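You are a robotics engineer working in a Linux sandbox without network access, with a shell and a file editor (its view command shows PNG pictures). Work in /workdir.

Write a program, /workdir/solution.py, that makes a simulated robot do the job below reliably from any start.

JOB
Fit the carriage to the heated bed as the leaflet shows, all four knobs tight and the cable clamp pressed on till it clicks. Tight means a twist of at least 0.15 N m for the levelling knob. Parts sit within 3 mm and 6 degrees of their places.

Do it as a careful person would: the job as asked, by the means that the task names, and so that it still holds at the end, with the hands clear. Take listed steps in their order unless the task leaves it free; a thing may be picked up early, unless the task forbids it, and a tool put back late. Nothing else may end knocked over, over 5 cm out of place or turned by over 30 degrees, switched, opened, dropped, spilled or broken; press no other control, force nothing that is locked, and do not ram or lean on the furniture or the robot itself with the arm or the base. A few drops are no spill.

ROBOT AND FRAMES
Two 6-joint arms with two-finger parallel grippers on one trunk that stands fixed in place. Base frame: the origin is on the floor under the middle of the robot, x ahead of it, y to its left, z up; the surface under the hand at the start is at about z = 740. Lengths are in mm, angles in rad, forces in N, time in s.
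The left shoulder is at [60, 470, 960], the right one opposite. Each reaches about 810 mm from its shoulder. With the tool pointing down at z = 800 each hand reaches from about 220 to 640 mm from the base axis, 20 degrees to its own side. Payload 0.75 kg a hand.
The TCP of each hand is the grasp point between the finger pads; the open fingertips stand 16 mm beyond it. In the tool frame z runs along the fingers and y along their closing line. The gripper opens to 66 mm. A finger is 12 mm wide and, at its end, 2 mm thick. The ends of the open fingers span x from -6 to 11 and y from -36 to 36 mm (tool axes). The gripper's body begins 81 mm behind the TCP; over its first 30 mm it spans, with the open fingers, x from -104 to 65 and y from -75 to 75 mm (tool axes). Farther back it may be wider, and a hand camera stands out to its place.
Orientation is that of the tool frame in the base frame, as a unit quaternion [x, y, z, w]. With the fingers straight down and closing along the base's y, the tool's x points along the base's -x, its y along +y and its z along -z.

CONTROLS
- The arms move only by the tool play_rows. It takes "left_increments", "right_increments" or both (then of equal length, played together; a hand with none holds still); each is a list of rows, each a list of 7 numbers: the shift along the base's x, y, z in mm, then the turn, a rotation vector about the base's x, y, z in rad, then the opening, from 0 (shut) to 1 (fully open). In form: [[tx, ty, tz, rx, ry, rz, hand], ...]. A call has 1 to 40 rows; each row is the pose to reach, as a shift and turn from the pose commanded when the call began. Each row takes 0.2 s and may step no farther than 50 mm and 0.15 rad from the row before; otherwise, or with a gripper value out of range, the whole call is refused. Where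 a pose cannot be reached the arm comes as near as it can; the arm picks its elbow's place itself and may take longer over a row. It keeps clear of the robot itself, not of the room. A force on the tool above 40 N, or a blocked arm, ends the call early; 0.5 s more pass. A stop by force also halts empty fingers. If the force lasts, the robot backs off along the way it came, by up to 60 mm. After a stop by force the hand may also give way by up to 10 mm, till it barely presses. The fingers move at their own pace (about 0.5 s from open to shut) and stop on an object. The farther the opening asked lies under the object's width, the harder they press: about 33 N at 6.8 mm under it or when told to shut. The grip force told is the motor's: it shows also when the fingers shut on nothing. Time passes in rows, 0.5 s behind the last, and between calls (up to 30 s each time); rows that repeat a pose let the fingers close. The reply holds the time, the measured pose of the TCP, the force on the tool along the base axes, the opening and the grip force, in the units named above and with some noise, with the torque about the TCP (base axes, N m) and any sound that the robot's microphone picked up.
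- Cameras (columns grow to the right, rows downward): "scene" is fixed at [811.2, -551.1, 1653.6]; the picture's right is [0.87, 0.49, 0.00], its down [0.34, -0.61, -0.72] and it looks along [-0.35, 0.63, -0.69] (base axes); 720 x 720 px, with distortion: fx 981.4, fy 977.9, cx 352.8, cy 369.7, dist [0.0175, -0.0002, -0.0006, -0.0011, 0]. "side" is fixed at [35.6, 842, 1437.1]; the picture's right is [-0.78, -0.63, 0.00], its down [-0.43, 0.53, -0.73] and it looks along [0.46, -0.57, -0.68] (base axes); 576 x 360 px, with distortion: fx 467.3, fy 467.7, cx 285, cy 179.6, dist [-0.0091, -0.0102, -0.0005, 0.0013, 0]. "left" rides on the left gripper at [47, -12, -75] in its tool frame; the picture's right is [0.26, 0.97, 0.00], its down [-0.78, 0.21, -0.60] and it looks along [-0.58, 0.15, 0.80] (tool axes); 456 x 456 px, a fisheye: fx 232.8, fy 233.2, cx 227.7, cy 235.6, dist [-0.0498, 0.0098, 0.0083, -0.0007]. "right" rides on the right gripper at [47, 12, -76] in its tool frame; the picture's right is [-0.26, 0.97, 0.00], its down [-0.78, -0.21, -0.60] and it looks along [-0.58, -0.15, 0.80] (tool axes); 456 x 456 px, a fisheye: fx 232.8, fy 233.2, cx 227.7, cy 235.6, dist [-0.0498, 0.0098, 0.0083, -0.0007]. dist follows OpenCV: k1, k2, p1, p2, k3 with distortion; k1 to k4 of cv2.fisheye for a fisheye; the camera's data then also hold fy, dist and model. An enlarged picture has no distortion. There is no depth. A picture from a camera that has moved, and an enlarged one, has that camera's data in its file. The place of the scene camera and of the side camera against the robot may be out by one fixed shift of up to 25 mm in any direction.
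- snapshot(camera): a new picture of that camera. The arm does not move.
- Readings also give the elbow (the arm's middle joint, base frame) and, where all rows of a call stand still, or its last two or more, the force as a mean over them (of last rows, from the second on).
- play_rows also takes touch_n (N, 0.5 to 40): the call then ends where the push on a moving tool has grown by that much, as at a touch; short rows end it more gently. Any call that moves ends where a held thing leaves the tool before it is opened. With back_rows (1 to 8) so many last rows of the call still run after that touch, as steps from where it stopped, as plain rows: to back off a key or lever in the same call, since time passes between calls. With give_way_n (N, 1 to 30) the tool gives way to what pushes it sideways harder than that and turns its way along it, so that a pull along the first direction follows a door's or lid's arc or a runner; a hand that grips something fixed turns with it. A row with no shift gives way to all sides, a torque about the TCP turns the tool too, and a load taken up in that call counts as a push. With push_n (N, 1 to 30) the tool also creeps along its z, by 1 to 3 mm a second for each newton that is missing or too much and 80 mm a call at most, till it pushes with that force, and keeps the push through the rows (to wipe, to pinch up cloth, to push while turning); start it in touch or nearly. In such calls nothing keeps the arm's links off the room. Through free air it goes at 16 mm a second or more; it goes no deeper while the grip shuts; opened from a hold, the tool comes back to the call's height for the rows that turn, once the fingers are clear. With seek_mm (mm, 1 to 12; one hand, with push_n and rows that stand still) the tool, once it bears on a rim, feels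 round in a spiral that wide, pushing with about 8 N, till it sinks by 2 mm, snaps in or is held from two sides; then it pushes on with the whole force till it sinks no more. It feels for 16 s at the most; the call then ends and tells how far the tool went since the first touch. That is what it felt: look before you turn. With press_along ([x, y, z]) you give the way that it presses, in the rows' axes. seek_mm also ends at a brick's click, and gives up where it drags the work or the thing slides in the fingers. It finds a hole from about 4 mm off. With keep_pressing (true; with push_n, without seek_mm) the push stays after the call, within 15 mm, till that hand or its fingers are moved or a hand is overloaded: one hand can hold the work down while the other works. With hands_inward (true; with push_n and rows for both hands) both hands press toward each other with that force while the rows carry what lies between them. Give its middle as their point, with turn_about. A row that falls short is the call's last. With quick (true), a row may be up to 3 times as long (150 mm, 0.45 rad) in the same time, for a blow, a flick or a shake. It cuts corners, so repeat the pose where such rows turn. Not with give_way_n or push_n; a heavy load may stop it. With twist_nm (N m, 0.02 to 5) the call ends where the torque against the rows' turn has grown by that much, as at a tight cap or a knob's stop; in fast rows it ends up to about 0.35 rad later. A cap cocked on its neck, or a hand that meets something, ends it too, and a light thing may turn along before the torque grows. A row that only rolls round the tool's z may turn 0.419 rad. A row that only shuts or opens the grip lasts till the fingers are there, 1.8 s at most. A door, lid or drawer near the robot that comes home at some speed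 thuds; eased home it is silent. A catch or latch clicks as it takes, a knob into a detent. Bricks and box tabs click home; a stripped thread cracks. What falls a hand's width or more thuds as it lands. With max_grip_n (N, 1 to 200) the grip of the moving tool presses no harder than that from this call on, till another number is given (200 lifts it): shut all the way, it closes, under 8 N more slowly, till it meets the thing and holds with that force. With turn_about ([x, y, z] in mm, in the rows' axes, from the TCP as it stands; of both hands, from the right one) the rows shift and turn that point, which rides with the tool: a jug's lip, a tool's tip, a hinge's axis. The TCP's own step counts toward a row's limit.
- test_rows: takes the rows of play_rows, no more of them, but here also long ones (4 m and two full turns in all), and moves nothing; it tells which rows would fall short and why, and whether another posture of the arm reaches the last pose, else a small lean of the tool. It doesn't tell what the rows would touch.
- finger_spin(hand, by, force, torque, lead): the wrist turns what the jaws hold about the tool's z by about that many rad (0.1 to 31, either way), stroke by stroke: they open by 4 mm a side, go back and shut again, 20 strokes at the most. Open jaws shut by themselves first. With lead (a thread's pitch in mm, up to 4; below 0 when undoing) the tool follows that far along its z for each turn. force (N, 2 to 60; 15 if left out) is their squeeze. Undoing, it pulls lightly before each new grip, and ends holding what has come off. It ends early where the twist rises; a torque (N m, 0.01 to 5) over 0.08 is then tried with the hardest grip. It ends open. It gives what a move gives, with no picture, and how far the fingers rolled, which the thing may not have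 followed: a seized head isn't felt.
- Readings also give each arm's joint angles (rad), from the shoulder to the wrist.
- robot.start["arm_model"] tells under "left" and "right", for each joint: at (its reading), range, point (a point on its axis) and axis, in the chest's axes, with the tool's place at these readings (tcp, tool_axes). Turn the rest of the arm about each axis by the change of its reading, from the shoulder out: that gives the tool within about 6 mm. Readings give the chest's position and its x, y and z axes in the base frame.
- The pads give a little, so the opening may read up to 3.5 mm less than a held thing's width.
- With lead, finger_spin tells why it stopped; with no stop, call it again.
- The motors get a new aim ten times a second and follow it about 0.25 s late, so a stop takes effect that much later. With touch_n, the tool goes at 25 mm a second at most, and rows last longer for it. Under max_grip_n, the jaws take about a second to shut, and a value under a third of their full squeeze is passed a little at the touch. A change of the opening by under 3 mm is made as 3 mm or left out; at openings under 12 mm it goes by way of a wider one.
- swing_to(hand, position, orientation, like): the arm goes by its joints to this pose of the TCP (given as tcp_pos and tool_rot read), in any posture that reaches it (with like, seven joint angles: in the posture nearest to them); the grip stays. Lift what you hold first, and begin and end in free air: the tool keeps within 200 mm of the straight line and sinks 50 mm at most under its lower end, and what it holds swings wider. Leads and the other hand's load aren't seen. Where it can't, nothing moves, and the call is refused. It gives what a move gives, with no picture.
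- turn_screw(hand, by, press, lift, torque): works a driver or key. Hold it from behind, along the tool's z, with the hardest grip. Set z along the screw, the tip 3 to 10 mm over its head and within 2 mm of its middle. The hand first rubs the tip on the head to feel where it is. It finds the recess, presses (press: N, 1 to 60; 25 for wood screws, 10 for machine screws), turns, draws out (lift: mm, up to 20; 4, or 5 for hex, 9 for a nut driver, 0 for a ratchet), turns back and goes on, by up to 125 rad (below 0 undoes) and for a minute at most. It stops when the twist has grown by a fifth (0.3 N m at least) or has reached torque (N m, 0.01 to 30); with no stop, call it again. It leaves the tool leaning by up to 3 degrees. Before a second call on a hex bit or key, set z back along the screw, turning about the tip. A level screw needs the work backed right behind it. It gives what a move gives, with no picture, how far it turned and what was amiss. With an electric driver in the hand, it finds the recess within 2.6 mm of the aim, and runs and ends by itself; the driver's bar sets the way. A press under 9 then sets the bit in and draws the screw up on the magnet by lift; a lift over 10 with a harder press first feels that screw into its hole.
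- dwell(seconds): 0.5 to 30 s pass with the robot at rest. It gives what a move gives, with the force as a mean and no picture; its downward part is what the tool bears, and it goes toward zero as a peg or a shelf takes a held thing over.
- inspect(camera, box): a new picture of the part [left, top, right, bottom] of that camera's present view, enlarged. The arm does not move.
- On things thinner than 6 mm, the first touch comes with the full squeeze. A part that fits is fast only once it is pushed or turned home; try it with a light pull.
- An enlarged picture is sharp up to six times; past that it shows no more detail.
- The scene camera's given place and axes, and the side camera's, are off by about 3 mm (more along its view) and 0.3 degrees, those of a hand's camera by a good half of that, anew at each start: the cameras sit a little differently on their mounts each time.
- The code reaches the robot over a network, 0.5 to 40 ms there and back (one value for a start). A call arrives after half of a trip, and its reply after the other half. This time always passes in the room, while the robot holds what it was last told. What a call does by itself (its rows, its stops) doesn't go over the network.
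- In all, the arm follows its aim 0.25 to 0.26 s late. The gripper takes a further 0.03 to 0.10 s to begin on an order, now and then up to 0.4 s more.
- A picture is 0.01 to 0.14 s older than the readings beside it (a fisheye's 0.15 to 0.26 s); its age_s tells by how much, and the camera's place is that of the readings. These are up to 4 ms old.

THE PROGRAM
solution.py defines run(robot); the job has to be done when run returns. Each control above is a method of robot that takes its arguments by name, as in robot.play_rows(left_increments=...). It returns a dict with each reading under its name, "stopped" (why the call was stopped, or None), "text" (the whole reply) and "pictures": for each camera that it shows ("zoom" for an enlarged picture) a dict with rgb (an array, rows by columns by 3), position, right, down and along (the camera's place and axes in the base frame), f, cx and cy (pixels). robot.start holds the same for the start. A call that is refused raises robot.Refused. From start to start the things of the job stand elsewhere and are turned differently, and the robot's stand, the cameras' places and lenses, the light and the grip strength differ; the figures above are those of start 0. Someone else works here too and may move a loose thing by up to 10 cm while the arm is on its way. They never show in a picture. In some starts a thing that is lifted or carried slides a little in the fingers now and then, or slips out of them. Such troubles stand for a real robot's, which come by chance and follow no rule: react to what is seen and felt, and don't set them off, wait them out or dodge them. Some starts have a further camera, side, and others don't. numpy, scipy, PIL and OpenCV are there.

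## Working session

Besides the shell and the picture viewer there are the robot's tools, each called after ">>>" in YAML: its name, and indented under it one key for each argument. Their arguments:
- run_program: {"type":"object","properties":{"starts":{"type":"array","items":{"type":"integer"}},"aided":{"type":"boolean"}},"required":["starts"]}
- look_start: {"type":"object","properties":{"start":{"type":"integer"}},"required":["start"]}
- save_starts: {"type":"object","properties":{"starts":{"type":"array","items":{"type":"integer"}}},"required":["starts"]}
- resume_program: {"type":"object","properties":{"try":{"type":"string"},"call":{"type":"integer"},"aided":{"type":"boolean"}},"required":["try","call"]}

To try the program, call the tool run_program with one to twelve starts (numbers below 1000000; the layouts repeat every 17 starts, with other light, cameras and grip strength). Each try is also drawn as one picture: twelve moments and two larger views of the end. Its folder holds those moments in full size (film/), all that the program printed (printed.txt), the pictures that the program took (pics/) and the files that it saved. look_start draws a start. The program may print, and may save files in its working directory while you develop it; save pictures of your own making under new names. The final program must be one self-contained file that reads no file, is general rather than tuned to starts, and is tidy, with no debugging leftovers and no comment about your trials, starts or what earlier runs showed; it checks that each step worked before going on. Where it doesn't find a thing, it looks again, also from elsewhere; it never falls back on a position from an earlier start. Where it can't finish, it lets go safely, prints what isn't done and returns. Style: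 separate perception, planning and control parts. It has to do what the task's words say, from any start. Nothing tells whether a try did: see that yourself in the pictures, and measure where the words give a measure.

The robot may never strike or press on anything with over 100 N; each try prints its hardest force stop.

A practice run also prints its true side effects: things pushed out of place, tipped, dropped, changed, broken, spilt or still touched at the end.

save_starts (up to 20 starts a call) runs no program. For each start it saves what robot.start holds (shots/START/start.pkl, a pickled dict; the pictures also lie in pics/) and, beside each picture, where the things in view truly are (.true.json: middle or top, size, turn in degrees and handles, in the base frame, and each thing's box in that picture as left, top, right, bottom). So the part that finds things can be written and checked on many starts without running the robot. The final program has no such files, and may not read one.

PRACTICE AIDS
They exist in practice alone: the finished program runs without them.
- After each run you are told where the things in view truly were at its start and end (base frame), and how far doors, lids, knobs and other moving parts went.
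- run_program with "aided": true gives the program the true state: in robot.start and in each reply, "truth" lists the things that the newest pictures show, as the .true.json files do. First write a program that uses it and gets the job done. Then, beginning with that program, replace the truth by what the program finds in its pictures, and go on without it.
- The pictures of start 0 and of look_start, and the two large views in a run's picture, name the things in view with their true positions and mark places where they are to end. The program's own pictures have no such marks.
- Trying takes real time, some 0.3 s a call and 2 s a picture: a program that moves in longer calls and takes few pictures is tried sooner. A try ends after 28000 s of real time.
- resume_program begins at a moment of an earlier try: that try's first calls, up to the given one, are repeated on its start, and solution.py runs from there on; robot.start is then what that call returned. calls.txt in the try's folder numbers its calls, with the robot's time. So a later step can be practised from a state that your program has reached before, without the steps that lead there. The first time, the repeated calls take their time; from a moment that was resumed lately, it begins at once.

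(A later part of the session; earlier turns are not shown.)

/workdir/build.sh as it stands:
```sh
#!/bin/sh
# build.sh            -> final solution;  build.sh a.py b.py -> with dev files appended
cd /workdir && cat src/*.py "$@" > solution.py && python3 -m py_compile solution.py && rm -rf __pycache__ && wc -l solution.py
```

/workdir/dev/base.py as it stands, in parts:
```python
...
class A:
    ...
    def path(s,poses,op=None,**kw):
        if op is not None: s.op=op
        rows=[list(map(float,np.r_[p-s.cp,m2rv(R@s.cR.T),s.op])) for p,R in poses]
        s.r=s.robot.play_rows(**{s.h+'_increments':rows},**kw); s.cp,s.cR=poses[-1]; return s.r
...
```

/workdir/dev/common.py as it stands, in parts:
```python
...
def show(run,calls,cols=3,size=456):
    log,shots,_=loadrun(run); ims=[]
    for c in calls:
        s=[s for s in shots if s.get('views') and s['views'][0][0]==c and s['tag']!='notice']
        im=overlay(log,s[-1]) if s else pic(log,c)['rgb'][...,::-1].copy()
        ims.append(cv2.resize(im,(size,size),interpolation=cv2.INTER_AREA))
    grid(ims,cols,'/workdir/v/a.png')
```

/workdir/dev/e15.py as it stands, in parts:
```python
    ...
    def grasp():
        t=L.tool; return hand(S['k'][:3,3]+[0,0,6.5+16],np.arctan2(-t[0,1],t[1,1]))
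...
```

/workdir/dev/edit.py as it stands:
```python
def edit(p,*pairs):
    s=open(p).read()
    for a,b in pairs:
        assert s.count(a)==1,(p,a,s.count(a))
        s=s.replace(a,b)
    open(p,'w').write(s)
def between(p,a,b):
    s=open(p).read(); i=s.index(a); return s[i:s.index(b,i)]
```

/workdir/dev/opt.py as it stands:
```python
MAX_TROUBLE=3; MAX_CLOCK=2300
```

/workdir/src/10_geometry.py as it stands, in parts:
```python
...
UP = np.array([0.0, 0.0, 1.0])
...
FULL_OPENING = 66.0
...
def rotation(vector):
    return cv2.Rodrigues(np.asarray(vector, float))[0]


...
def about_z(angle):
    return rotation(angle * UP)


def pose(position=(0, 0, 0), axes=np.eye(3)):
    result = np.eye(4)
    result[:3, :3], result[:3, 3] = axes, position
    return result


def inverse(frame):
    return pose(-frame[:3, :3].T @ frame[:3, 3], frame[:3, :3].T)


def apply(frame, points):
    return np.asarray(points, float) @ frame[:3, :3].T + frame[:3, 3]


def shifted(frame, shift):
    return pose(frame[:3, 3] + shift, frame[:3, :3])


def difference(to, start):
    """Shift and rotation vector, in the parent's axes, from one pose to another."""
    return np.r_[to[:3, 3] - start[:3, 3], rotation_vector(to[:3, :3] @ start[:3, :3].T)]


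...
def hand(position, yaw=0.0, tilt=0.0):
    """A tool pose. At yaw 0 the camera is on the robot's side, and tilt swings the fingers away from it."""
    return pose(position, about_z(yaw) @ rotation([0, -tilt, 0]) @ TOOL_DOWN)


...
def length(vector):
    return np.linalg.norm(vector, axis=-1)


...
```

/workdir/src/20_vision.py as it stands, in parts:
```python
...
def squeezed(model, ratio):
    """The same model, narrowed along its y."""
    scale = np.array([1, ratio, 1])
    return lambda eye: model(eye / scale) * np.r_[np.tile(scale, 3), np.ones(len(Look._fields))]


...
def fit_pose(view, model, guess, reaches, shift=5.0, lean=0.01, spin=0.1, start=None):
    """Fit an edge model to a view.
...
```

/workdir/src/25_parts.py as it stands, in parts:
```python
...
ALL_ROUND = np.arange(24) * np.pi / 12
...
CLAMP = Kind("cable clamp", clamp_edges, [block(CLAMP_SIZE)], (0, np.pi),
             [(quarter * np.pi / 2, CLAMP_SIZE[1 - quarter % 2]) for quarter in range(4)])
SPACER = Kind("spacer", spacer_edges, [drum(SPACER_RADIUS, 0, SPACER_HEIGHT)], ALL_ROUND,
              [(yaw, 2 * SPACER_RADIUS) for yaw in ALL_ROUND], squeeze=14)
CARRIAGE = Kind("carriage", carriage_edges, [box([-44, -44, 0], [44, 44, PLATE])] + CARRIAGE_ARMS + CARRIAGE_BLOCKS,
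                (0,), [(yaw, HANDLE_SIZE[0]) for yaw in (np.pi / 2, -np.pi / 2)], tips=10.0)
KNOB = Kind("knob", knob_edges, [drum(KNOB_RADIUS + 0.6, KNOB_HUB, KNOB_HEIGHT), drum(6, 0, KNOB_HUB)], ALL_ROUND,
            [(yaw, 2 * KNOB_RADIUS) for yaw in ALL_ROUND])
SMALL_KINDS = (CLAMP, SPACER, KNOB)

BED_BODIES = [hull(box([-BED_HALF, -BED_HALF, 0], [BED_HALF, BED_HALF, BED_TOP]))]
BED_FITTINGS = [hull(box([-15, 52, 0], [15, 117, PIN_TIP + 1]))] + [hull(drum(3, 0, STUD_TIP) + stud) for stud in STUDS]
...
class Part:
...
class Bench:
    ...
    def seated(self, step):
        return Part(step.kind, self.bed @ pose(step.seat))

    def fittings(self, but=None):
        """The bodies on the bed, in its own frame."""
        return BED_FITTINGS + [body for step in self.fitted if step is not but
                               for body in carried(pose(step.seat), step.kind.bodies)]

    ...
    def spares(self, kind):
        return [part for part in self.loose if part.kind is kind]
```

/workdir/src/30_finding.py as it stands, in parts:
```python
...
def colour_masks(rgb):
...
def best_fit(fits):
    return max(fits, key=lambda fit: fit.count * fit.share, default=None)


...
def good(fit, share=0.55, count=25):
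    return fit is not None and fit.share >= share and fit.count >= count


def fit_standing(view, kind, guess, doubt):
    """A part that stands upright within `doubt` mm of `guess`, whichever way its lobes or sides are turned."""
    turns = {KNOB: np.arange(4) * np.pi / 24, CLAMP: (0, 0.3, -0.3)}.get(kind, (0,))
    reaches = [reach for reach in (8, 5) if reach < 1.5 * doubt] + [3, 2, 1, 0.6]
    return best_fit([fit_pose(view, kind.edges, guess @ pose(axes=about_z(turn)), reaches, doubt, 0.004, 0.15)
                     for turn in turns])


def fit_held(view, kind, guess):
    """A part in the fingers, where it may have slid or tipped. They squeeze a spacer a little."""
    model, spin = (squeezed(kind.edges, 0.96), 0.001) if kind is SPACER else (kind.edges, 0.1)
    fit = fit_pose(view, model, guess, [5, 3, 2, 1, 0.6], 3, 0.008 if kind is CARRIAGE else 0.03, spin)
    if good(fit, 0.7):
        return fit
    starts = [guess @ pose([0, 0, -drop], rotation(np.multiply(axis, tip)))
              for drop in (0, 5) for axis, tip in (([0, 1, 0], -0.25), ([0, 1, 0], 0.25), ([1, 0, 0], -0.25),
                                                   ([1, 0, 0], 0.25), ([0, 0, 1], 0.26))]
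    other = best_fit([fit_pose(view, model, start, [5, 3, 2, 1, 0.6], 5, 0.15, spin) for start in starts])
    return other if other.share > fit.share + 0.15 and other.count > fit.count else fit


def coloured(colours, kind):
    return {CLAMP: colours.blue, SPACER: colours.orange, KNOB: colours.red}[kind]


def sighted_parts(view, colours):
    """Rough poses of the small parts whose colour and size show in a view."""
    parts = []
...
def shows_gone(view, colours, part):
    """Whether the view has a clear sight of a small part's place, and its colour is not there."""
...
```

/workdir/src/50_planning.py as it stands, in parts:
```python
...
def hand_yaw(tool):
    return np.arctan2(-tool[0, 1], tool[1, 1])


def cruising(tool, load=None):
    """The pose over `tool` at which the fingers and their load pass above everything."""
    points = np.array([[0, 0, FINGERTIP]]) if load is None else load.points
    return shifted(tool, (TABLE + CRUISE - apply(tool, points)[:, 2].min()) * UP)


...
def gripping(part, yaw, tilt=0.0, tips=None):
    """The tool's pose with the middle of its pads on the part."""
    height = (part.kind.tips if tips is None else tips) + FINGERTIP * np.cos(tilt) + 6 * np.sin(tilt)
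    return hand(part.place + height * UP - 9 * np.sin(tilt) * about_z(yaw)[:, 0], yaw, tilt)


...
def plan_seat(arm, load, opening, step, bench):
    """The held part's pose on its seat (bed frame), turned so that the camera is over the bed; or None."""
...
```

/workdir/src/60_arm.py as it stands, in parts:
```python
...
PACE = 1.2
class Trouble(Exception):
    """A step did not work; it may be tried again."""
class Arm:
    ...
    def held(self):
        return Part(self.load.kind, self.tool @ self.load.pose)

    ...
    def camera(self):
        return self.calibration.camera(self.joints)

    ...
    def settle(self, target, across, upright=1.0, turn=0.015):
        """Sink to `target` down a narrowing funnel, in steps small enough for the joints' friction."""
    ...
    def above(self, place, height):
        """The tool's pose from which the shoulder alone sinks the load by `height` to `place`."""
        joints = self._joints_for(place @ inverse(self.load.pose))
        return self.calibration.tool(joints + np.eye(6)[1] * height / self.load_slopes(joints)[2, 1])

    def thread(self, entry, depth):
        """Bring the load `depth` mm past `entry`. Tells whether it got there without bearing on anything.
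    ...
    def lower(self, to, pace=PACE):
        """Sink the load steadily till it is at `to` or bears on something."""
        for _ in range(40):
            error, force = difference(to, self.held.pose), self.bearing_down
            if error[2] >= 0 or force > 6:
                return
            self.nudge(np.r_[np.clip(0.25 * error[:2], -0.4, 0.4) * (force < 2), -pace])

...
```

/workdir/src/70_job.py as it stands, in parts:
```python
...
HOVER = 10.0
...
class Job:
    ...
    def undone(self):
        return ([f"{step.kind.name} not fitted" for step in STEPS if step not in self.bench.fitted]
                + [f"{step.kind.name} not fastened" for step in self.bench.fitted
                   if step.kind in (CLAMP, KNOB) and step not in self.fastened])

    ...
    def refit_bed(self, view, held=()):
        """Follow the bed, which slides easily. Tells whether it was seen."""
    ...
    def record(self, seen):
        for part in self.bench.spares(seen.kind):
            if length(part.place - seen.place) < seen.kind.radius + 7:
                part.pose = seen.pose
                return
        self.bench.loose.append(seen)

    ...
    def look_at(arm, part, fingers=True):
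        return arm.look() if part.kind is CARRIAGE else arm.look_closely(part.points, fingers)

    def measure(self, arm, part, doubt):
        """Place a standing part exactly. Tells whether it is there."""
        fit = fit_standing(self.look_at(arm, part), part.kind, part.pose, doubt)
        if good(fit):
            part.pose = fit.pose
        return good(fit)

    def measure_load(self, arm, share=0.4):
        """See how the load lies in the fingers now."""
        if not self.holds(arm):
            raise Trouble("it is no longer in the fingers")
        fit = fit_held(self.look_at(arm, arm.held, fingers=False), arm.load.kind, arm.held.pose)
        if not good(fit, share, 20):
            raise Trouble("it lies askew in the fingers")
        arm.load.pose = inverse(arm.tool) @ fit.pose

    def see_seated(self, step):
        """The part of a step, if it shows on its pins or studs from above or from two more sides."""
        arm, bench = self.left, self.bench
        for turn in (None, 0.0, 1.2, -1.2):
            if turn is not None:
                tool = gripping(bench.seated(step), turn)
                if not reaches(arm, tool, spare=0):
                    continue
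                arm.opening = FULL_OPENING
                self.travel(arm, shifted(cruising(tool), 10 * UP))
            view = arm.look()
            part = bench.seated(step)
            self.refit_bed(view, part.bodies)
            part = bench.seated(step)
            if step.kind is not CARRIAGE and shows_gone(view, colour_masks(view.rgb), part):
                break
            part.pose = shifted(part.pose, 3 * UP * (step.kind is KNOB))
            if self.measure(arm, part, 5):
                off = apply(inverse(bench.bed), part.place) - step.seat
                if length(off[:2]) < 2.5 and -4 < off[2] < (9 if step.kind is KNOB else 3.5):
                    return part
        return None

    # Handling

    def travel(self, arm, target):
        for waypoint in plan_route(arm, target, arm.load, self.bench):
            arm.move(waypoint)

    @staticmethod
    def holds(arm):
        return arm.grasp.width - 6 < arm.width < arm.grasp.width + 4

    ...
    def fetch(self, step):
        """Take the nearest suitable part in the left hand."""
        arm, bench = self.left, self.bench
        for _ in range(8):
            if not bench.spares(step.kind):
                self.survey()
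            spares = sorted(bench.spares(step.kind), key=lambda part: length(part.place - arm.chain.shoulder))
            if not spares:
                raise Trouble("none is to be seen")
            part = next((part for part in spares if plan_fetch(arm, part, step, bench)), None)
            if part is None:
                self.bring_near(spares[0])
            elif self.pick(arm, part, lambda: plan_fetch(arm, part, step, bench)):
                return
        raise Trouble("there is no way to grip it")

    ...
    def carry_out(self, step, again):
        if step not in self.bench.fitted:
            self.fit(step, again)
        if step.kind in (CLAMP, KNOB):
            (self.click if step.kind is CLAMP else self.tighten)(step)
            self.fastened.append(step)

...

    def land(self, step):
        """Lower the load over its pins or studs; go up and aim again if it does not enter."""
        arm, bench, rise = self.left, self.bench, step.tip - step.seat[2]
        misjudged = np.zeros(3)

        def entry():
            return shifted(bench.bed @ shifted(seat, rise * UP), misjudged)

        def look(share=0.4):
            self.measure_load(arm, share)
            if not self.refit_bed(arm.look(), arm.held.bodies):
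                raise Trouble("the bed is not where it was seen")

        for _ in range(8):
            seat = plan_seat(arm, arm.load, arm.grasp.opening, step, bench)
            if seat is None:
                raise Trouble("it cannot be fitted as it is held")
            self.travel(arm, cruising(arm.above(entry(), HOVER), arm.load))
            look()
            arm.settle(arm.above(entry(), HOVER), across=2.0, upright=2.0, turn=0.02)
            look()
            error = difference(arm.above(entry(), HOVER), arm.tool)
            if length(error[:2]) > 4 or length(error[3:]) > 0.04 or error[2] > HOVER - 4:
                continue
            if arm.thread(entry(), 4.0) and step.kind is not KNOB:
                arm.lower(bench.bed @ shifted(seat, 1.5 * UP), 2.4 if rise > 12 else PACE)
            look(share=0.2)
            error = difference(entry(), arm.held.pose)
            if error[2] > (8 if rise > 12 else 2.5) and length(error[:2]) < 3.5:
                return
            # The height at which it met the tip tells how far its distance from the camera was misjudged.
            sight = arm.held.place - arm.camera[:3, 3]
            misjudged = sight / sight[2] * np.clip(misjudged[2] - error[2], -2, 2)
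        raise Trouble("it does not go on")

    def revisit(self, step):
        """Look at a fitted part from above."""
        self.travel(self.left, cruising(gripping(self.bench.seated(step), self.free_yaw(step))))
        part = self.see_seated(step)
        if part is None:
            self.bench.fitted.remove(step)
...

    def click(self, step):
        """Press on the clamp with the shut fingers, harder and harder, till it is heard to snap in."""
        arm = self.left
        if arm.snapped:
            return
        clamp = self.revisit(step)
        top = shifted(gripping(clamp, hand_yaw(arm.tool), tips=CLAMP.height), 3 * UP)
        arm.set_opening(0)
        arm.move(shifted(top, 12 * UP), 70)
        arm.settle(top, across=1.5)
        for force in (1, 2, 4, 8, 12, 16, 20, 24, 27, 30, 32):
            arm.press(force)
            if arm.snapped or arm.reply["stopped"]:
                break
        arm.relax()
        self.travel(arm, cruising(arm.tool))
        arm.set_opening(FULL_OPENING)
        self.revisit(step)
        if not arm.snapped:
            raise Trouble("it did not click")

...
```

```bash
cd /workdir && awk -F'[][ ]' '$2>=55 && $2<=300' runs/032_start36/trace.txt | cut -c1-170
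```

```text
[57 114]  standing cable clamp 0.97/115 [562.5 -33.48 742.88] [-2.01 0.65 2.88] T(554,-46,747 y-123 t0)
[58 114]  standing spacer 0.98/108 [314.48 11.09 741.95] [-1.27 1.39 1.95] T(309,3,749 y-120 t0)
[59 114]  standing spacer 1.00/111 [343.62 158.65 741.6 ] [-0.74 -0.96 1.6 ] T(341,150,749 y-68 t0)
[59 114]known riage(415,560) pacer(356,70) pacer(465,-56) knob(415,105) knob(425,25) knob(521,90) knob(577,240) clamp(562,-33) pacer(314,11) pacer(343,158) leaflet 658
[59 114]===== 0 cable clamp T(410,269,758 y-92 t0)
[59 114] fetch
[59 114]  bring_near [562.5 -33.48 742.88]
[60 123]   calibrate right
[67 137]    sight 0.96/586 dist 387 0.1
[71 141]    sight 1.00/671 dist 325 0.9
[75 146]    sight 0.92/845 dist 338 0.5
[79 151]    sight 0.85/605 dist 297 2.6
[83 157]    sight 0.77/872 dist 375 1.1
[87 162]    sight 0.64/953 dist 354 1.7
[91 167]    sight 0.94/833 dist 310 0.8
[95 172]    sight 0.95/675 dist 289 2.9
[99 178]    sight 1.00/974 dist 368 1.2
[103 182]    sight 1.00/648 dist 382 2.2
[103 182]    sight 1.00/648 dist 382 2.2 misfit [2.8 1.4 1.7 4.4 0.9 1.9 1.4 2.3 0.7 2.2] err [ -0. -5.8 5.7 37.3 21.4 -27.3 2.5 -0.2 0.2 3.1 -2.7 -0. ]
[103 182]   pick right [562.5 -33.48 742.88]
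[108 193]    standing cable clamp 0.45/50 [570.62 -21.69 718.1 ] [ 8.12 11.79 -24.77] T(554,-46,747 y-123 t0)
[109 201]  survey
[119 216]    standing cable clamp 0.97/115 [562.52 -33.26 743.06] [-2.66 0.94 3.06] T(554,-46,747 y-123 t0)
[119 216]  known riage(415,560) pacer(356,70) pacer(465,-56) knob(415,105) knob(425,25) knob(521,90) knob(577,240) pacer(314,11) pacer(343,158) clamp(562,-33) leaflet 658
[119 216]  bring_near [562.52 -33.26 743.06]
[120 225]   pick right [562.52 -33.26 743.06]
[124 234]    standing cable clamp 0.42/49 [570.95 -21.44 718.06] [ 8.43 11.82 -24.99] T(554,-46,747 y-123 t0)
[125 242]  survey
[135 257]    standing cable clamp 0.97/115 [562.33 -33.19 742.36] [-1.48 0.39 2.36] T(554,-46,747 y-123 t0)
[135 257]  known riage(415,560) pacer(356,70) pacer(465,-56) knob(415,105) knob(425,25) knob(521,90) knob(577,240) pacer(314,11) pacer(343,158) clamp(562,-33) leaflet 658
[135 257]  bring_near [562.33 -33.19 742.36]
[136 266]   pick right [562.33 -33.19 742.36]
[140 274]    standing cable clamp 0.42/49 [571. -21.86 718.01] [ 8.68 11.33 -24.35] T(554,-46,747 y-123 t0)
[141 282]  survey
[151 297]    standing cable clamp 0.97/115 [562.89 -33.91 742.35] [-1.74 0.56 2.35] T(554,-46,747 y-123 t0)
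[151 297]  known riage(415,560) pacer(356,70) pacer(465,-56) knob(415,105) knob(425,25) knob(521,90) knob(577,240) pacer(314,11) pacer(343,158) clamp(562,-33) leaflet 862
[151 297]  bring_near [562.89 -33.91 742.35]
[152 305]   pick right [562.89 -33.91 742.35]
[156 314]    standing cable clamp 0.54/50 [567.13 -25.26 724.29] [ 4.23 8.64 -18.06] T(554,-46,747 y-123 t0)
[157 322]  survey
[167 336]    standing cable clamp 0.97/114 [563.16 -33.85 742.68] [-2.07 0.4 2.68] T(554,-46,747 y-123 t0)
[167 336]  known riage(415,560) pacer(356,70) pacer(465,-56) knob(415,105) knob(425,25) knob(521,90) knob(577,240) pacer(314,11) pacer(343,158) clamp(563,-33) leaflet 861
[167 336]  bring_near [563.16 -33.85 742.68]
[168 345]   pick right [563.16 -33.85 742.68]
[172 354]    standing cable clamp 0.49/50 [570.47 -21.82 718.03] [ 7.31 12.03 -24.65] T(554,-46,747 y-123 t0)
[173 361]  survey
[183 376]    standing cable clamp 0.97/115 [562.67 -33.91 743.22] [-2.79 0.88 3.22] T(554,-46,747 y-123 t0)
[183 376]  known riage(415,560) pacer(356,70) pacer(465,-56) knob(415,105) knob(425,25) knob(521,90) knob(577,240) pacer(314,11) pacer(343,158) clamp(562,-33) leaflet 658
[183 376]  bring_near [562.67 -33.91 743.22]
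[184 385]   pick right [562.67 -33.91 743.22]
[188 393]    standing cable clamp 0.59/55 [561.61 -29.63 741.4 ] [-1.06 4.28 -1.82] T(554,-46,747 y-123 t0)
[197 404]     settle 7 [-0.19 0.33 -0.69]
[198 405]    gripped right 15.6 tilt 0.40 open 31 yaw 1.02
[201 408]    held 0.61/61 [-3.16 -4.37 1.49 10.97 -8.43 0.6 ]
[201 408]   put_down right
[213 422]    lower 10 end [ 0.68 -0.6 -5.96 -0.23 -0.03 -0.2 6.41]
[213 422]    release right
[217 432]  pick left [349.32 -19.4 740. ]
[221 442]    standing knob 0.97/76 [575.64 237.38 744.74] [ -6.26 -18.65 4.74] T(577,227,747 y-90 t0)
[222 442]   standing cable clamp 0.99/107 [352.25 -17.28 741.79] [2.93 2.12 1.79] T(347,-25,747 y-122 t0)
[229 450]    settle 5 [ 0.18 -0.22 0.84]
[230 452]   gripped left 35.4 tilt 0.00 open 51 yaw -0.54
[233 454]   held 0.84/91 [-0.01 0.32 0.54 -0.27 -1.37 0.12]
[233 454] land
[236 460]  held 0.99/107 [ 0.09 0.07 -0.22 -0.69 0.09 -0.27]
[237 460]  bed True 1.00/669 [-0.83 -0.22 -0.9 0.18 -0.07 0. ]
[246 472]  settle 9 [ 0.5 -0.01 0.31]
[248 473]  held 0.96/104 [-0.17 -0.12 0.35 -0.11 0.04 -0.05]
[249 473]  bed True 1.00/487 [-0.18 0. 0.21 0.05 -0.25 -0.03]
[263 483]  thread 14 end [ 0.6 0.05 5.33 0.25 -0.36 0.05 0.85] at entry [0.22 0.09 0.05 0.08]
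[269 488]  lower 6 end [-0.05 -0.01 0.04 0.3 -0.26 0.16 6.7 ]
[271 490]  held 0.92/99 [ 0.05 0.04 -0.09 0.33 -0.03 0.17]
[272 490]  bed True 1.00/468 [ 0.2 0.19 -0.05 -0.11 0.03 0.04]
[272 490] release left
[275 493] see_seated
[277 494]  bed True 1.00/663 [ 0.2 0.34 0.05 0.12 -0.07 -0.03]
[278 494]  standing cable clamp 0.99/107 [473.66 278.47 746.01] [-0.75 0.06 2.35] T(475,267,751 y-92 t0)
[278 494] click
[279 495]  see_seated
[281 496]   bed True 1.00/650 [ 0.08 -0.57 0.02 -0.03 0.03 0.05]
[282 496]   standing cable clamp 1.00/108 [473.79 277.98 745.81] [-0.7 0.07 2.18] T(475,267,751 y-92 t0)
[288 503]  settle 4 [-0.03 -0.68 0.66]
[289 504]  press 1 [473.25 277.65 778.79] [-1.1, 0.0, 4.1]
[290 505]  press 2 [472.67 277.8 776.62] [0.9, 0.1, 4.7]
[291 505]  press 4 [471.71 278.26 775.13] [1.0, -0.3, 8.7]
[292 506]  press 8 [471.7 278.27 774.97] [3.1, -1.2, 12.8]
[293 507]  press 12 [471.82 278.24 774.69] [7.7, -3.4, 17.1]
[294 508]   ! swing_to {'hand': 'left', 'position': [463.67067457921087, 271.7019030254182, 757.4510102756839], 'orientation': [0.0075572303861894605, 0.9996190610242617,
[294 508]  press 16 [472.4 278.21 773.79] [8.3, -3.1, 23.6]
[297 511]  see_seated
[299 512]   bed True 1.00/666 [-0.05 0.2 0.03 0.01 0.03 -0.04]
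[300 512]   standing cable clamp 1.00/108 [473.96 278.15 744.83] [-0.49 0.09 1.21] T(475,267,750 y-92 t0)
[300 512]===== 1 spacer T(410,269,758 y-92 t0)
[300 512] fetch
[300 512]  pick left [343.62 158.65 741.6 ]
```

```bash
cd /workdir && python3 - <<'E'
exec(open('dev/common.py').read())
show('032_start36',[107,108,187,188,201,222],3,456)
E
```

```text
(no output)
```

View /workdir/v/a.png

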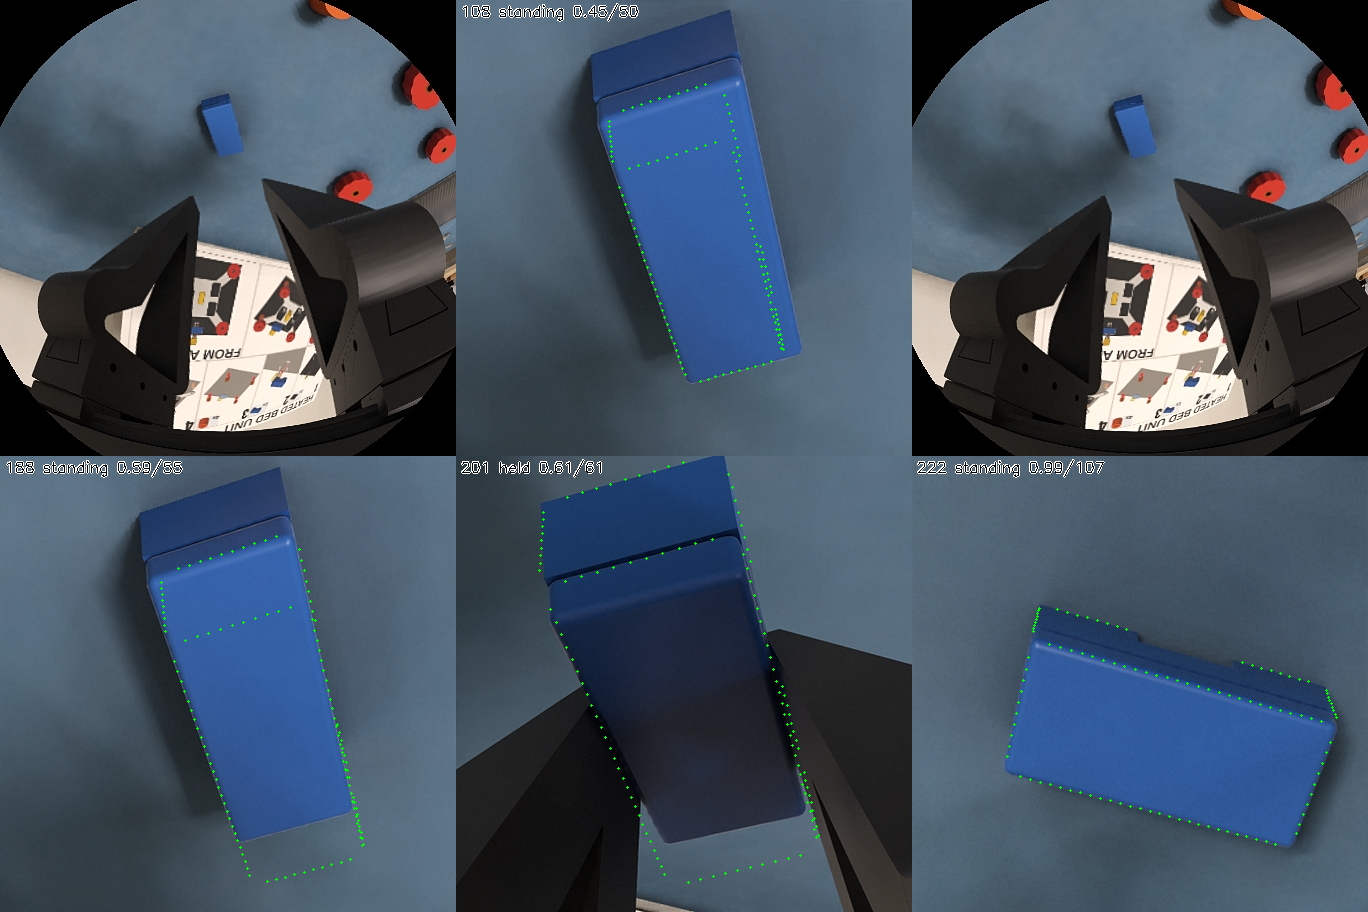

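```bash
cd /workdir && cut -c1-150 runs/032_start38/trace.txt | grep -vE "bed True|sight|settle|press" | head -120; ls runs/032_start38
```

```text
[2 2]withdraw
[6 12]calibrate left
[40 85]survey
[45 98]  standing knob 0.91/211 [441.64 145.06 740.67] [-1.97 2.06 0.67] T(438,138,747 y-92 t0)
[49 105]  standing cable clamp 0.96/113 [470.22 -20.36 741.54] [-1.59 1.36 1.54] T(463,-22,747 y-76 t0)
[50 105]  standing spacer 0.97/105 [348.75 138.35 742.81] [-0.32 0.97 2.81] T(342,135,749 y-110 t0)
[51 105]  standing spacer 0.99/109 [392.4 87.32 740.95] [-1.38 1.28 0.95] T(386,85,749 y-102 t0)
[52 105]  standing spacer 0.87/97 [385.78 -47.98 740.58] [-1.22 0.79 0.58] T(379,-49,749 y-78 t0)
[53 105]  standing knob 0.97/223 [463.32 65.59 742.68] [-2.81 2.36 2.68] T(457,63,747 y-87 t0)
[54 105]  standing knob 1.00/230 [537.7 148.95 742.46] [-3.49 0.85 2.46] T(531,146,747 y-114 t0)
[55 105]  standing knob 0.97/192 [532.15 45.1 743.21] [-3.9 3.88 3.21] T(526,42,747 y-91 t0)
[56 105]  standing knob 0.09/21 [706.19 110.69 738.78] [ 0.58 -6.99 -1.22] T(531,146,747 y-114 t0)
[57 105]  standing knob 0.09/20 [717.07 41.92 743.27] [ 1.01 -0.45 3.27] T(526,42,747 y-91 t0)
[61 112]  standing spacer 0.98/107 [321.41 53.3 744.36] [-1.23 -0.21 4.36] T(314,52,749 y-105 t0)
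[65 118]  standing knob 0.09/22 [715.68 129.79 740.68] [0.66 5.56 0.68] T(531,146,747 y-114 t0)
[72 139]known knob(441,145) riage(424,536) clamp(470,-20) pacer(348,138) pacer(392,87) pacer(385,-47) knob(463,65) knob(537,148) knob(532,45) pacer(32
[72 139]===== 0 cable clamp T(456,311,758 y-88 t0)
[72 139] fetch
[72 139]  bring_near [470.22 -20.36 741.54]
[73 147]   calibrate right
[114 203]   pick right [470.22 -20.36 741.54]
[118 210]     standing knob 1.00/59 [530.78 44.29 739.71] [-6.93 9.94 -0.29] T(526,42,747 y-91 t0)
[119 210]    standing cable clamp 1.00/108 [467.93 -19.92 739.35] [-2.29 0.44 -2.19] T(463,-22,747 y-76 t0)
[144 236]    gripped right 35.3 tilt 0.10 open 51 yaw 0.25
[147 239]    held 0.99/107 [ 0.26 -0.23 -0.44 -0.69 0.5 -0.32]
[147 239]   put_down right
[162 254]    lower 13 end [ 0.37 -0.18 0.12 -0.2 0.21 0.01 5.34]
[162 254]    release right
[166 265]  pick left [409.63 25.18 740. ]
[171 276]   standing cable clamp 1.00/108 [410.95 24.79 742.82] [ 1.32 -0.39 2.82] T(405,23,747 y-75 t0)
[184 291]   gripped left 35.3 tilt 0.00 open 51 yaw 0.26
[187 294]   held 1.00/108 [-0.26 0.1 -0.54 0.44 0.26 0.28]
[187 294] land
[190 301]  held 0.96/104 [-0.05 0. -1.98 -0.68 0.99 -0.15]
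[201 313]  held 0.98/106 [-0.28 -0.16 0.52 -0.34 0.13 -0.16]
[224 329]  thread 22 end [ 0.12 0.06 4.17 0.32 -0.19 0.52 0.66] at entry [-0.14 0.17 0.52 -0.62]
[231 336]  lower 7 end [-0.52 0.08 -0.1 0.36 -0.01 0.44 6.03]
[233 337]  held 0.94/102 [ 0. 0.01 -0.04 0.16 0.12 0.11]
[234 337] release left
[237 340] see_seated
[240 342]  standing cable clamp 1.00/108 [526.31 317.45 745.21] [-0.5 0.01 2.53] T(521,314,751 y-88 t0)
[240 342] click
[241 343]  see_seated
[244 344]   standing cable clamp 1.00/108 [526.11 317.69 745.3 ] [-0.54 0.02 2.64] T(521,314,751 y-88 t0)
[256 356]   ! swing_to {'hand': 'left', 'position': [508.9698592901882, 320.1644058846729, 755.8174733850088], 'orientation': [0.0024992949238599738, 
[259 360]  see_seated
[262 361]   standing cable clamp 1.00/108 [526.29 317.61 744.2 ] [-0.5 -0.08 1.35] T(521,314,750 y-88 t0)
[262 361]===== 1 spacer T(456,311,758 y-88 t0)
[262 361] fetch
[262 361]  pick left [348.75 138.35 742.81]
[266 367]   standing spacer 1.00/110 [347.76 136.93 742.41] [-0.99 -1.42 -0.4 ] T(342,135,749 y-110 t0)
[276 379]   gripped left 13.5 tilt 0.00 open 31 yaw 0.09
[279 382]   held 0.76/84 [ 0.63 0.12 -0.91 -0.41 0.05 0. ]
[279 382] land
[282 389]  held 0.72/79 [ 0.06 -0.03 -0.16 -0.01 0.01 -0. ]
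[289 395]  held 0.72/79 [-0.01 -0.01 -0.03 0.01 0.05 0. ]
[303 404]  thread 13 end [ 0.8 -0.6 4.09 -0.08 0.08 0.22 -0.14] at entry [ 0.12 -0.01 0.23 -0.49]
[314 415]  lower 11 end [ 0.57 0.12 0.03 -0.17 -0.32 0.21 -0.62]
[316 416]  held 0.53/58 [-1.16 0.6 2.86 -0.62 -1.17 0. ]
[317 416] release left
[320 420] see_seated
[323 420]  standing spacer 0.85/93 [524.14 245.09 743.08] [0.06 0.19 0.83] T(518,242,752 y-156 t0)
[323 420]===== 2 spacer T(456,311,758 y-88 t0)
[323 420] fetch
[323 420]  pick left [321.41 53.3 744.36]
[327 426]   standing spacer 0.99/109 [320.34 53.08 743.42] [-1.07 -0.23 -0.94] T(314,52,749 y-105 t0)
[337 439]   gripped left 13.7 tilt 0.00 open 31 yaw -0.75
[340 442]   held 0.73/80 [ 0.22 -0.04 -1.04 -0.32 0.09 0. ]
[340 442] land
[344 454]  held 0.59/65 [ 0.08 -0.03 0.11 0.1 -0.13 0. ]
[353 462]  held 0.62/68 [-0.16 0.03 0.25 -0.14 0.11 -0. ]
[375 477]  thread 21 end [ 0.3 0.28 0.72 0.1 0.02 -0.28 4.49] at entry [ 0.72 0.25 -0.47 -1.05]
[377 478]  held 0.63/69 [ 0.58 -0.44 1.52 -0.12 1.41 -0. ]
[382 482]  held 0.63/69 [ 0.06 -0.06 0.23 0.03 -0.01 0. ]
[389 489]  held 0.61/66 [ 0.04 -0.01 0.1 0.1 0.08 0. ]
[401 497]  thread 11 end [-2.34 0.57 -3.54 -0.06 0.73 0.04 8.88]
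[403 498]  held 0.59/64 [-0.01 0.02 0.05 0.06 0.14 0. ]
[408 502]  held 0.62/68 [-0.1 0.01 -0.07 -0.06 0.2 -0. ]
[416 509]  held 0.61/66 [ 0.01 0.04 -0.11 0.04 -0.01 0. ]
[431 520]  thread 14 end [ 1.4 -0.32 4.8 -0.52 -0.33 0.06 1.1 ] at entry [0.02 0.35 0.11 1.27]
[444 532]  lower 13 end [-0.29 0.24 -0.44 -0.48 -0.23 0.12 6.3 ]
[446 533]  held 0.48/52 [ 0.06 -0.07 0.52 -0.17 0.57 0. ]
[447 533] release left
[450 538] see_seated
[453 539]  standing spacer 0.89/98 [373.23 383.43 744.82] [0.13 0.15 1.5 ] T(368,381,752 y71 t0)
[453 539]===== 3 spacer T(455,312,758 y-88 t0)
[453 539] fetch
[453 539]  pick left [392.4 87.32 740.95]
[459 559]   standing spacer 1.00/110 [392.24 86.33 743.09] [-0.15 -0.99 2.14] T(386,85,749 y-102 t0)
[468 571]   gripped left 13.3 tilt 0.00 open 31 yaw 2.55
[471 574]   held 0.65/71 [-0.62 0.3 -1.19 0.01 -0.58 -0. ]
[471 574] land
[475 588]  held 0.71/78 [-0.01 -0.12 -2.37 -0.8 0.8 -0.04]
[483 596]  held 0.68/75 [-0.05 -0.12 0.17 -0.13 -0.04 -0. ]
[498 606]  thread 14 end [ 1.22 -0.37 5.29 0.36 0.08 -0.01 1.47] at entry [-0.15 -0.05 -0.01 0.78]
[508 616]  lower 10 end [ 0.95 -0.11 0.49 0.22 -0.51 0.14 -0.69]
[510 616]  held 0.55/61 [-0.63 -0.8 2.11 1.34 0.19 -0.01]
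[511 616] release left
[514 620] see_seated
[517 621]  standing spacer 0.85/93 [516.04 389.78 744.22] [ 0.01 -0.25 1.72] T(511,386,752 y160 t0)
[517 621]===== 4 spacer T(455,312,758 y-88 t0)
[517 621] fetch
[517 621]  pick left [385.78 -47.98 740.58]
[521 629]   standing spacer 1.00/110 [386.02 -47.21 742.54] [0.24 0.77 1.96] T(379,-49,749 y-78 t0)
[527 639]   gripped left 13.5 tilt 0.15 open 31 yaw -0.88
[530 642]   held 0.62/68 [ 0.05 0.15 0.82 -0.24 0.11 0. ]
[530 642] land
[534 653]  held 0.74/81 [-0.07 -0.02 -0.05 -0.28 0.12 -0.01]
[542 660]  held 0.75/83 [-0. 0.01 -0. 0.03 0. 0. ]
[563 675]  thread 20 end [ 1.32 -0.69 4.82 -0.53 -0.02 0.14 1.4 ] at entry [ 0.1 0.22 0.11 -1.32]
[574 685]  lower 11 end [ 0.59 -0.33 0.99 -0.87 -0.56 0.27 0.75]
[576 686]  held 0.46/51 [ 0.69 0.92 1.71 -0.93 0.18 0.01]
[577 686] release left
[580 690] see_seated
[583 691]  standing spacer 0.86/95 [379.48 239.89 743.98] [-0.15 0.36 0.91] T(374,237,752 y-157 t0)
[583 691]===== 5 carriage T(455,312,758 y-88 t0)
[583 691] fetch
[583 691]  pick left [424.18 536.92 739.85]
[587 700]   standing carriage 0.96/183 [423.56 536.41 740.56] [-0.62 -0.51 0.71] T(420,532,752 y-95 t0)
[596 711]   gripped left 11.6 tilt 0.00 open 20 yaw -0.09
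calls.txt
film
film.png
log.pkl
pics
printed.txt
solution.py
start.pkl
states.pkl
trace.txt
```

```bash
cd /workdir && cat > /tmp/e1.py <<'E'
import sys; sys.path.insert(0,'dev')
from edit import *
p='src/30_finding.py'
edit(p,(between(p,'def fit_standing','def coloured'),'''def fit_standing(view, kind, guess, doubt):
    """A part that stands upright about `doubt` mm from `guess`, whichever way its lobes or sides are turned."""
    turns = {KNOB: np.arange(4) * np.pi / 24, CLAMP: (0, 0.3, -0.3)}.get(kind, (0,))
    reaches = [reach for reach in (8, 5) if reach < 1.5 * doubt] + [3, 2, 1, 0.6]
    fits = []
    for start in [guess] + [shifted(guess, doubt * about_z(angle)[:, 0]) for angle in ALL_ROUND[::4]]:
        fits += [fit_pose(view, kind.edges, start @ pose(axes=about_z(turn)), reaches, doubt, 0.004, 0.15)
                 for turn in turns]
        if good(best_fit(fits), 0.75):
            break
    return best_fit(fits)


def fit_held(view, kind, guess):
    """A part in the fingers, where it may have slid or tipped. They squeeze a spacer a little."""
    model, spin = (squeezed(kind.edges, 0.96), 0.001) if kind is SPACER else (kind.edges, 0.1)
    fit = fit_pose(view, model, guess, [5, 3, 2, 1, 0.6], 3, 0.008 if kind is CARRIAGE else 0.03, spin)
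    if good(fit, 0.7):
        return fit
    level = [about_z(angle)[:, 0] for angle in ALL_ROUND[::6]]
    slips = ([pose(-drop * UP, rotation(0.25 * axis)) for drop in (0, 5) for axis in level + [UP]]
             + [pose(5 * axis) for axis in level])
    other = best_fit([fit_pose(view, model, guess @ slip, [5, 3, 2, 1, 0.6], 5, 0.15, spin) for slip in slips])
    return other if other.share > fit.share + 0.15 and other.count > fit.count else fit


'''))
p='src/70_job.py'
edit(p,(between(p,'    def measure(self','    # Handling'),'''    def measure(self, arm, part, doubt):
        """Place a standing part exactly. Tells whether it is there."""
        for _ in range(2):
            fit = fit_standing(self.look_at(arm, part), part.kind, part.pose, doubt)
            if not good(fit):
                return False
            shift, part.pose = fit.pose[:3, 3] - part.place, fit.pose
            if length(shift) < 7:
                break
        return True

    def measure_load(self, arm, share=0.4):
        """See how the load lies in the fingers now. Tells whether that could be made out."""
        if not self.holds(arm):
            raise Trouble("it is no longer in the fingers")
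        fit = fit_held(self.look_at(arm, arm.held, fingers=False), arm.load.kind, arm.held.pose)
        if good(fit, share, 20):
            arm.load.pose = inverse(arm.tool) @ fit.pose
        return good(fit, share, 20)

    def see_on(self, step):
        """The part of a step, if it shows on its pins or studs, however high, from any of a few sides."""
        arm, bench = self.left, self.bench
        lifts = np.arange(3 * (step.kind is KNOB), step.tip - step.seat[2] - 4, 8)
        for yaw in (hand_yaw(arm.tool), 0.0, 1.2, -1.2):
            tool = gripping(bench.seated(step), yaw)
            if yaw != hand_yaw(arm.tool) or length(tool[:2, 3] - arm.tool[:2, 3]) > 25:
                if not reaches(arm, tool, spare=0):
                    continue
                self.travel(arm, shifted(cruising(tool), 10 * UP))
            view = arm.look()
            self.refit_bed(view, bench.seated(step).bodies)
            parts = [Part(step.kind, shifted(bench.seated(step).pose, lift * UP)) for lift in lifts]
            if step.kind is not CARRIAGE and all(shows_gone(view, colour_masks(view.rgb), part) for part in parts):
                break
            for part in parts:
                if self.measure(arm, part, 5) and length(bench.offset(part, step)[:2]) < 2.5:
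                    return part
            arm.opening = FULL_OPENING
        return None

    def see_seated(self, step):
        """The part of a step, if it is down on its seat. One that is stuck higher up counts as loose."""
        part = self.see_on(step)
        if part is None or self.bench.offset(part, step)[2] < (9 if step.kind is KNOB else 4.5):
            return part
        self.record(part)
        return None

'''),
('''            spares = sorted(bench.spares(step.kind), key=lambda part: length(part.place - arm.chain.shoulder))
''','''            spares = sorted(bench.spares(step.kind), key=lambda part: length(bench.offset(part, step)))
'''),
('''        """Take the nearest suitable part in the left hand."""''','''        """Take in the left hand the suitable part that is nearest to the step's seat."""'''),
(between(p,'    def land(self','    def click'),'''    def land(self, step):
        """Lower the load over its pins or studs; go up and aim again if it does not go down on them."""
        arm, bench, rise = self.left, self.bench, step.tip - step.seat[2]
        misjudged = np.zeros(3)

        def entry():
            return shifted(bench.bed @ shifted(seat, rise * UP), misjudged)

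        def look(share=0.4):
            if not self.measure_load(arm, share):
                raise Trouble("it lies askew in the fingers")
            if not self.refit_bed(arm.look(), arm.held.bodies):
                raise Trouble("the bed is not where it was seen")

        for _ in range(8):
            seat = plan_seat(arm, arm.load, arm.grasp.opening, step, bench)
            if seat is None:
                raise Trouble("it cannot be fitted as it is held")
            self.travel(arm, cruising(arm.above(entry(), HOVER), arm.load))
            look()
            arm.settle(arm.above(entry(), HOVER), across=2.0, upright=2.0, turn=0.02)
            look()
            error = difference(arm.above(entry(), HOVER), arm.tool)
            if length(error[:2]) > 4 or length(error[3:]) > 0.04 or error[2] > HOVER - 4:
                continue
            if arm.thread(entry(), 4.0) and step.kind is not KNOB:
                arm.lower(bench.bed @ shifted(seat, 1.5 * UP), 2.4 if rise > 12 else PACE)
            look(share=0.2)
            error = difference(entry(), arm.held.pose)
            if error[2] > (2.5 if step.kind in FASTENERS else rise - 7) and length(error[:2]) < 5.5:
                return
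            if error[2] < 2.5:
                # The height at which it met the tip tells how far its distance from the camera was misjudged.
                sight = arm.held.place - arm.camera[:3, 3]
                misjudged = sight / sight[2] * np.clip(misjudged[2] - error[2], -2, 2)
            self.travel(arm, cruising(arm.tool, arm.load))
            self.measure_load(arm)
        raise Trouble("it does not go on")

    def revisit(self, step):
        """Look at a fitted part from above, with the hand upright."""
        part = self.see_seated(step)
        if part is None:
            self.bench.fitted.remove(step)
            raise Trouble("it is no longer on")
        yaw = hand_yaw(self.left.tool)
        tool = gripping(part, yaw if reaches(self.left, gripping(part, yaw), spare=0) else 0.0)
        if length(difference(tool, self.left.tool)[3:]) > 0.1:
            self.travel(self.left, cruising(tool))
            self.measure(self.left, part, 5)
        return part

'''),
('''                   if step.kind in (CLAMP, KNOB) and step not in self.fastened])''','''                   if step.kind in FASTENERS and step not in self.fastened])'''),
('''        if step.kind in (CLAMP, KNOB):
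            (self.click''','''        if step.kind in FASTENERS:
            (self.click'''),
)
edit('src/25_parts.py',('SMALL_KINDS = (CLAMP, SPACER, KNOB)\n','SMALL_KINDS = (CLAMP, SPACER, KNOB)\nFASTENERS = (CLAMP, KNOB)\n'),
('''    def fittings(self''','''    def offset(self, part, step):
        """How far a part is from a step's seat, in the bed's axes."""
        return apply(inverse(self.bed), part.place) - step.seat

    def fittings(self'''))
E
python3 /tmp/e1.py && sed -n '/def see_on/,/# Handling/p' src/70_job.py | head -5; grep -n "see_seated\|free_yaw" src/*.py dev/hooks.py
```

```text
    def see_on(self, step):
        """The part of a step, if it shows on its pins or studs, however high, from any of a few sides."""
        arm, bench = self.left, self.bench
        lifts = np.arange(3 * (step.kind is KNOB), step.tip - step.seat[2] - 4, 8)
        for yaw in (hand_yaw(arm.tool), 0.0, 1.2, -1.2):
src/70_job.py:199:    def see_seated(self, step):
src/70_job.py:319:        if not (again and self.see_seated(step)):
src/70_job.py:323:            if not self.see_seated(step):
src/70_job.py:368:        part = self.see_seated(step)
dev/hooks.py:85:for _n in ('pick','put_down','bring_near','land','calibrate','withdraw','release','see_seated','tighten','click','fetch'):
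```

```bash
cd /workdir && cat > /tmp/e2.py <<'E'
import sys; sys.path.insert(0,'dev')
from edit import *
p='src/70_job.py'
edit(p,('''        for yaw in (hand_yaw(arm.tool), 0.0, 1.2, -1.2):
            tool = gripping(bench.seated(step), yaw)
            if yaw != hand_yaw(arm.tool) or length(tool[:2, 3] - arm.tool[:2, 3]) > 25:
                if not reaches(arm, tool, spare=0):
                    continue
''','''        for attempt, yaw in enumerate((hand_yaw(arm.tool), 0.0, 1.2, -1.2)):
            tool = gripping(bench.seated(step), yaw)
            if attempt or length(tool[:2, 3] - arm.tool[:2, 3]) > 25:
                if not reaches(arm, tool, spare=0):
                    continue
                arm.opening = FULL_OPENING
'''),('''                    return part
            arm.opening = FULL_OPENING
''','''                    return part
'''),
(between(p,'    def revisit','    def click'),'''    def revisit(self, step):
        """Look at a fitted part from straight above, turning the hand only if it cannot stand there otherwise."""
        arm, seated = self.left, self.bench.seated(step)
        tool = gripping(seated, hand_yaw(arm.tool))
        self.travel(arm, cruising(tool if reaches(arm, tool, spare=0) else gripping(seated, 0.0)))
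        part = self.see_seated(step)
        if part is None:
            self.bench.fitted.remove(step)
            raise Trouble("it is no longer on")
        return part

'''))
E
python3 /tmp/e2.py && ./build.sh dev/hooks.py dev/opt.py
```

```text
1835 solution.py
```

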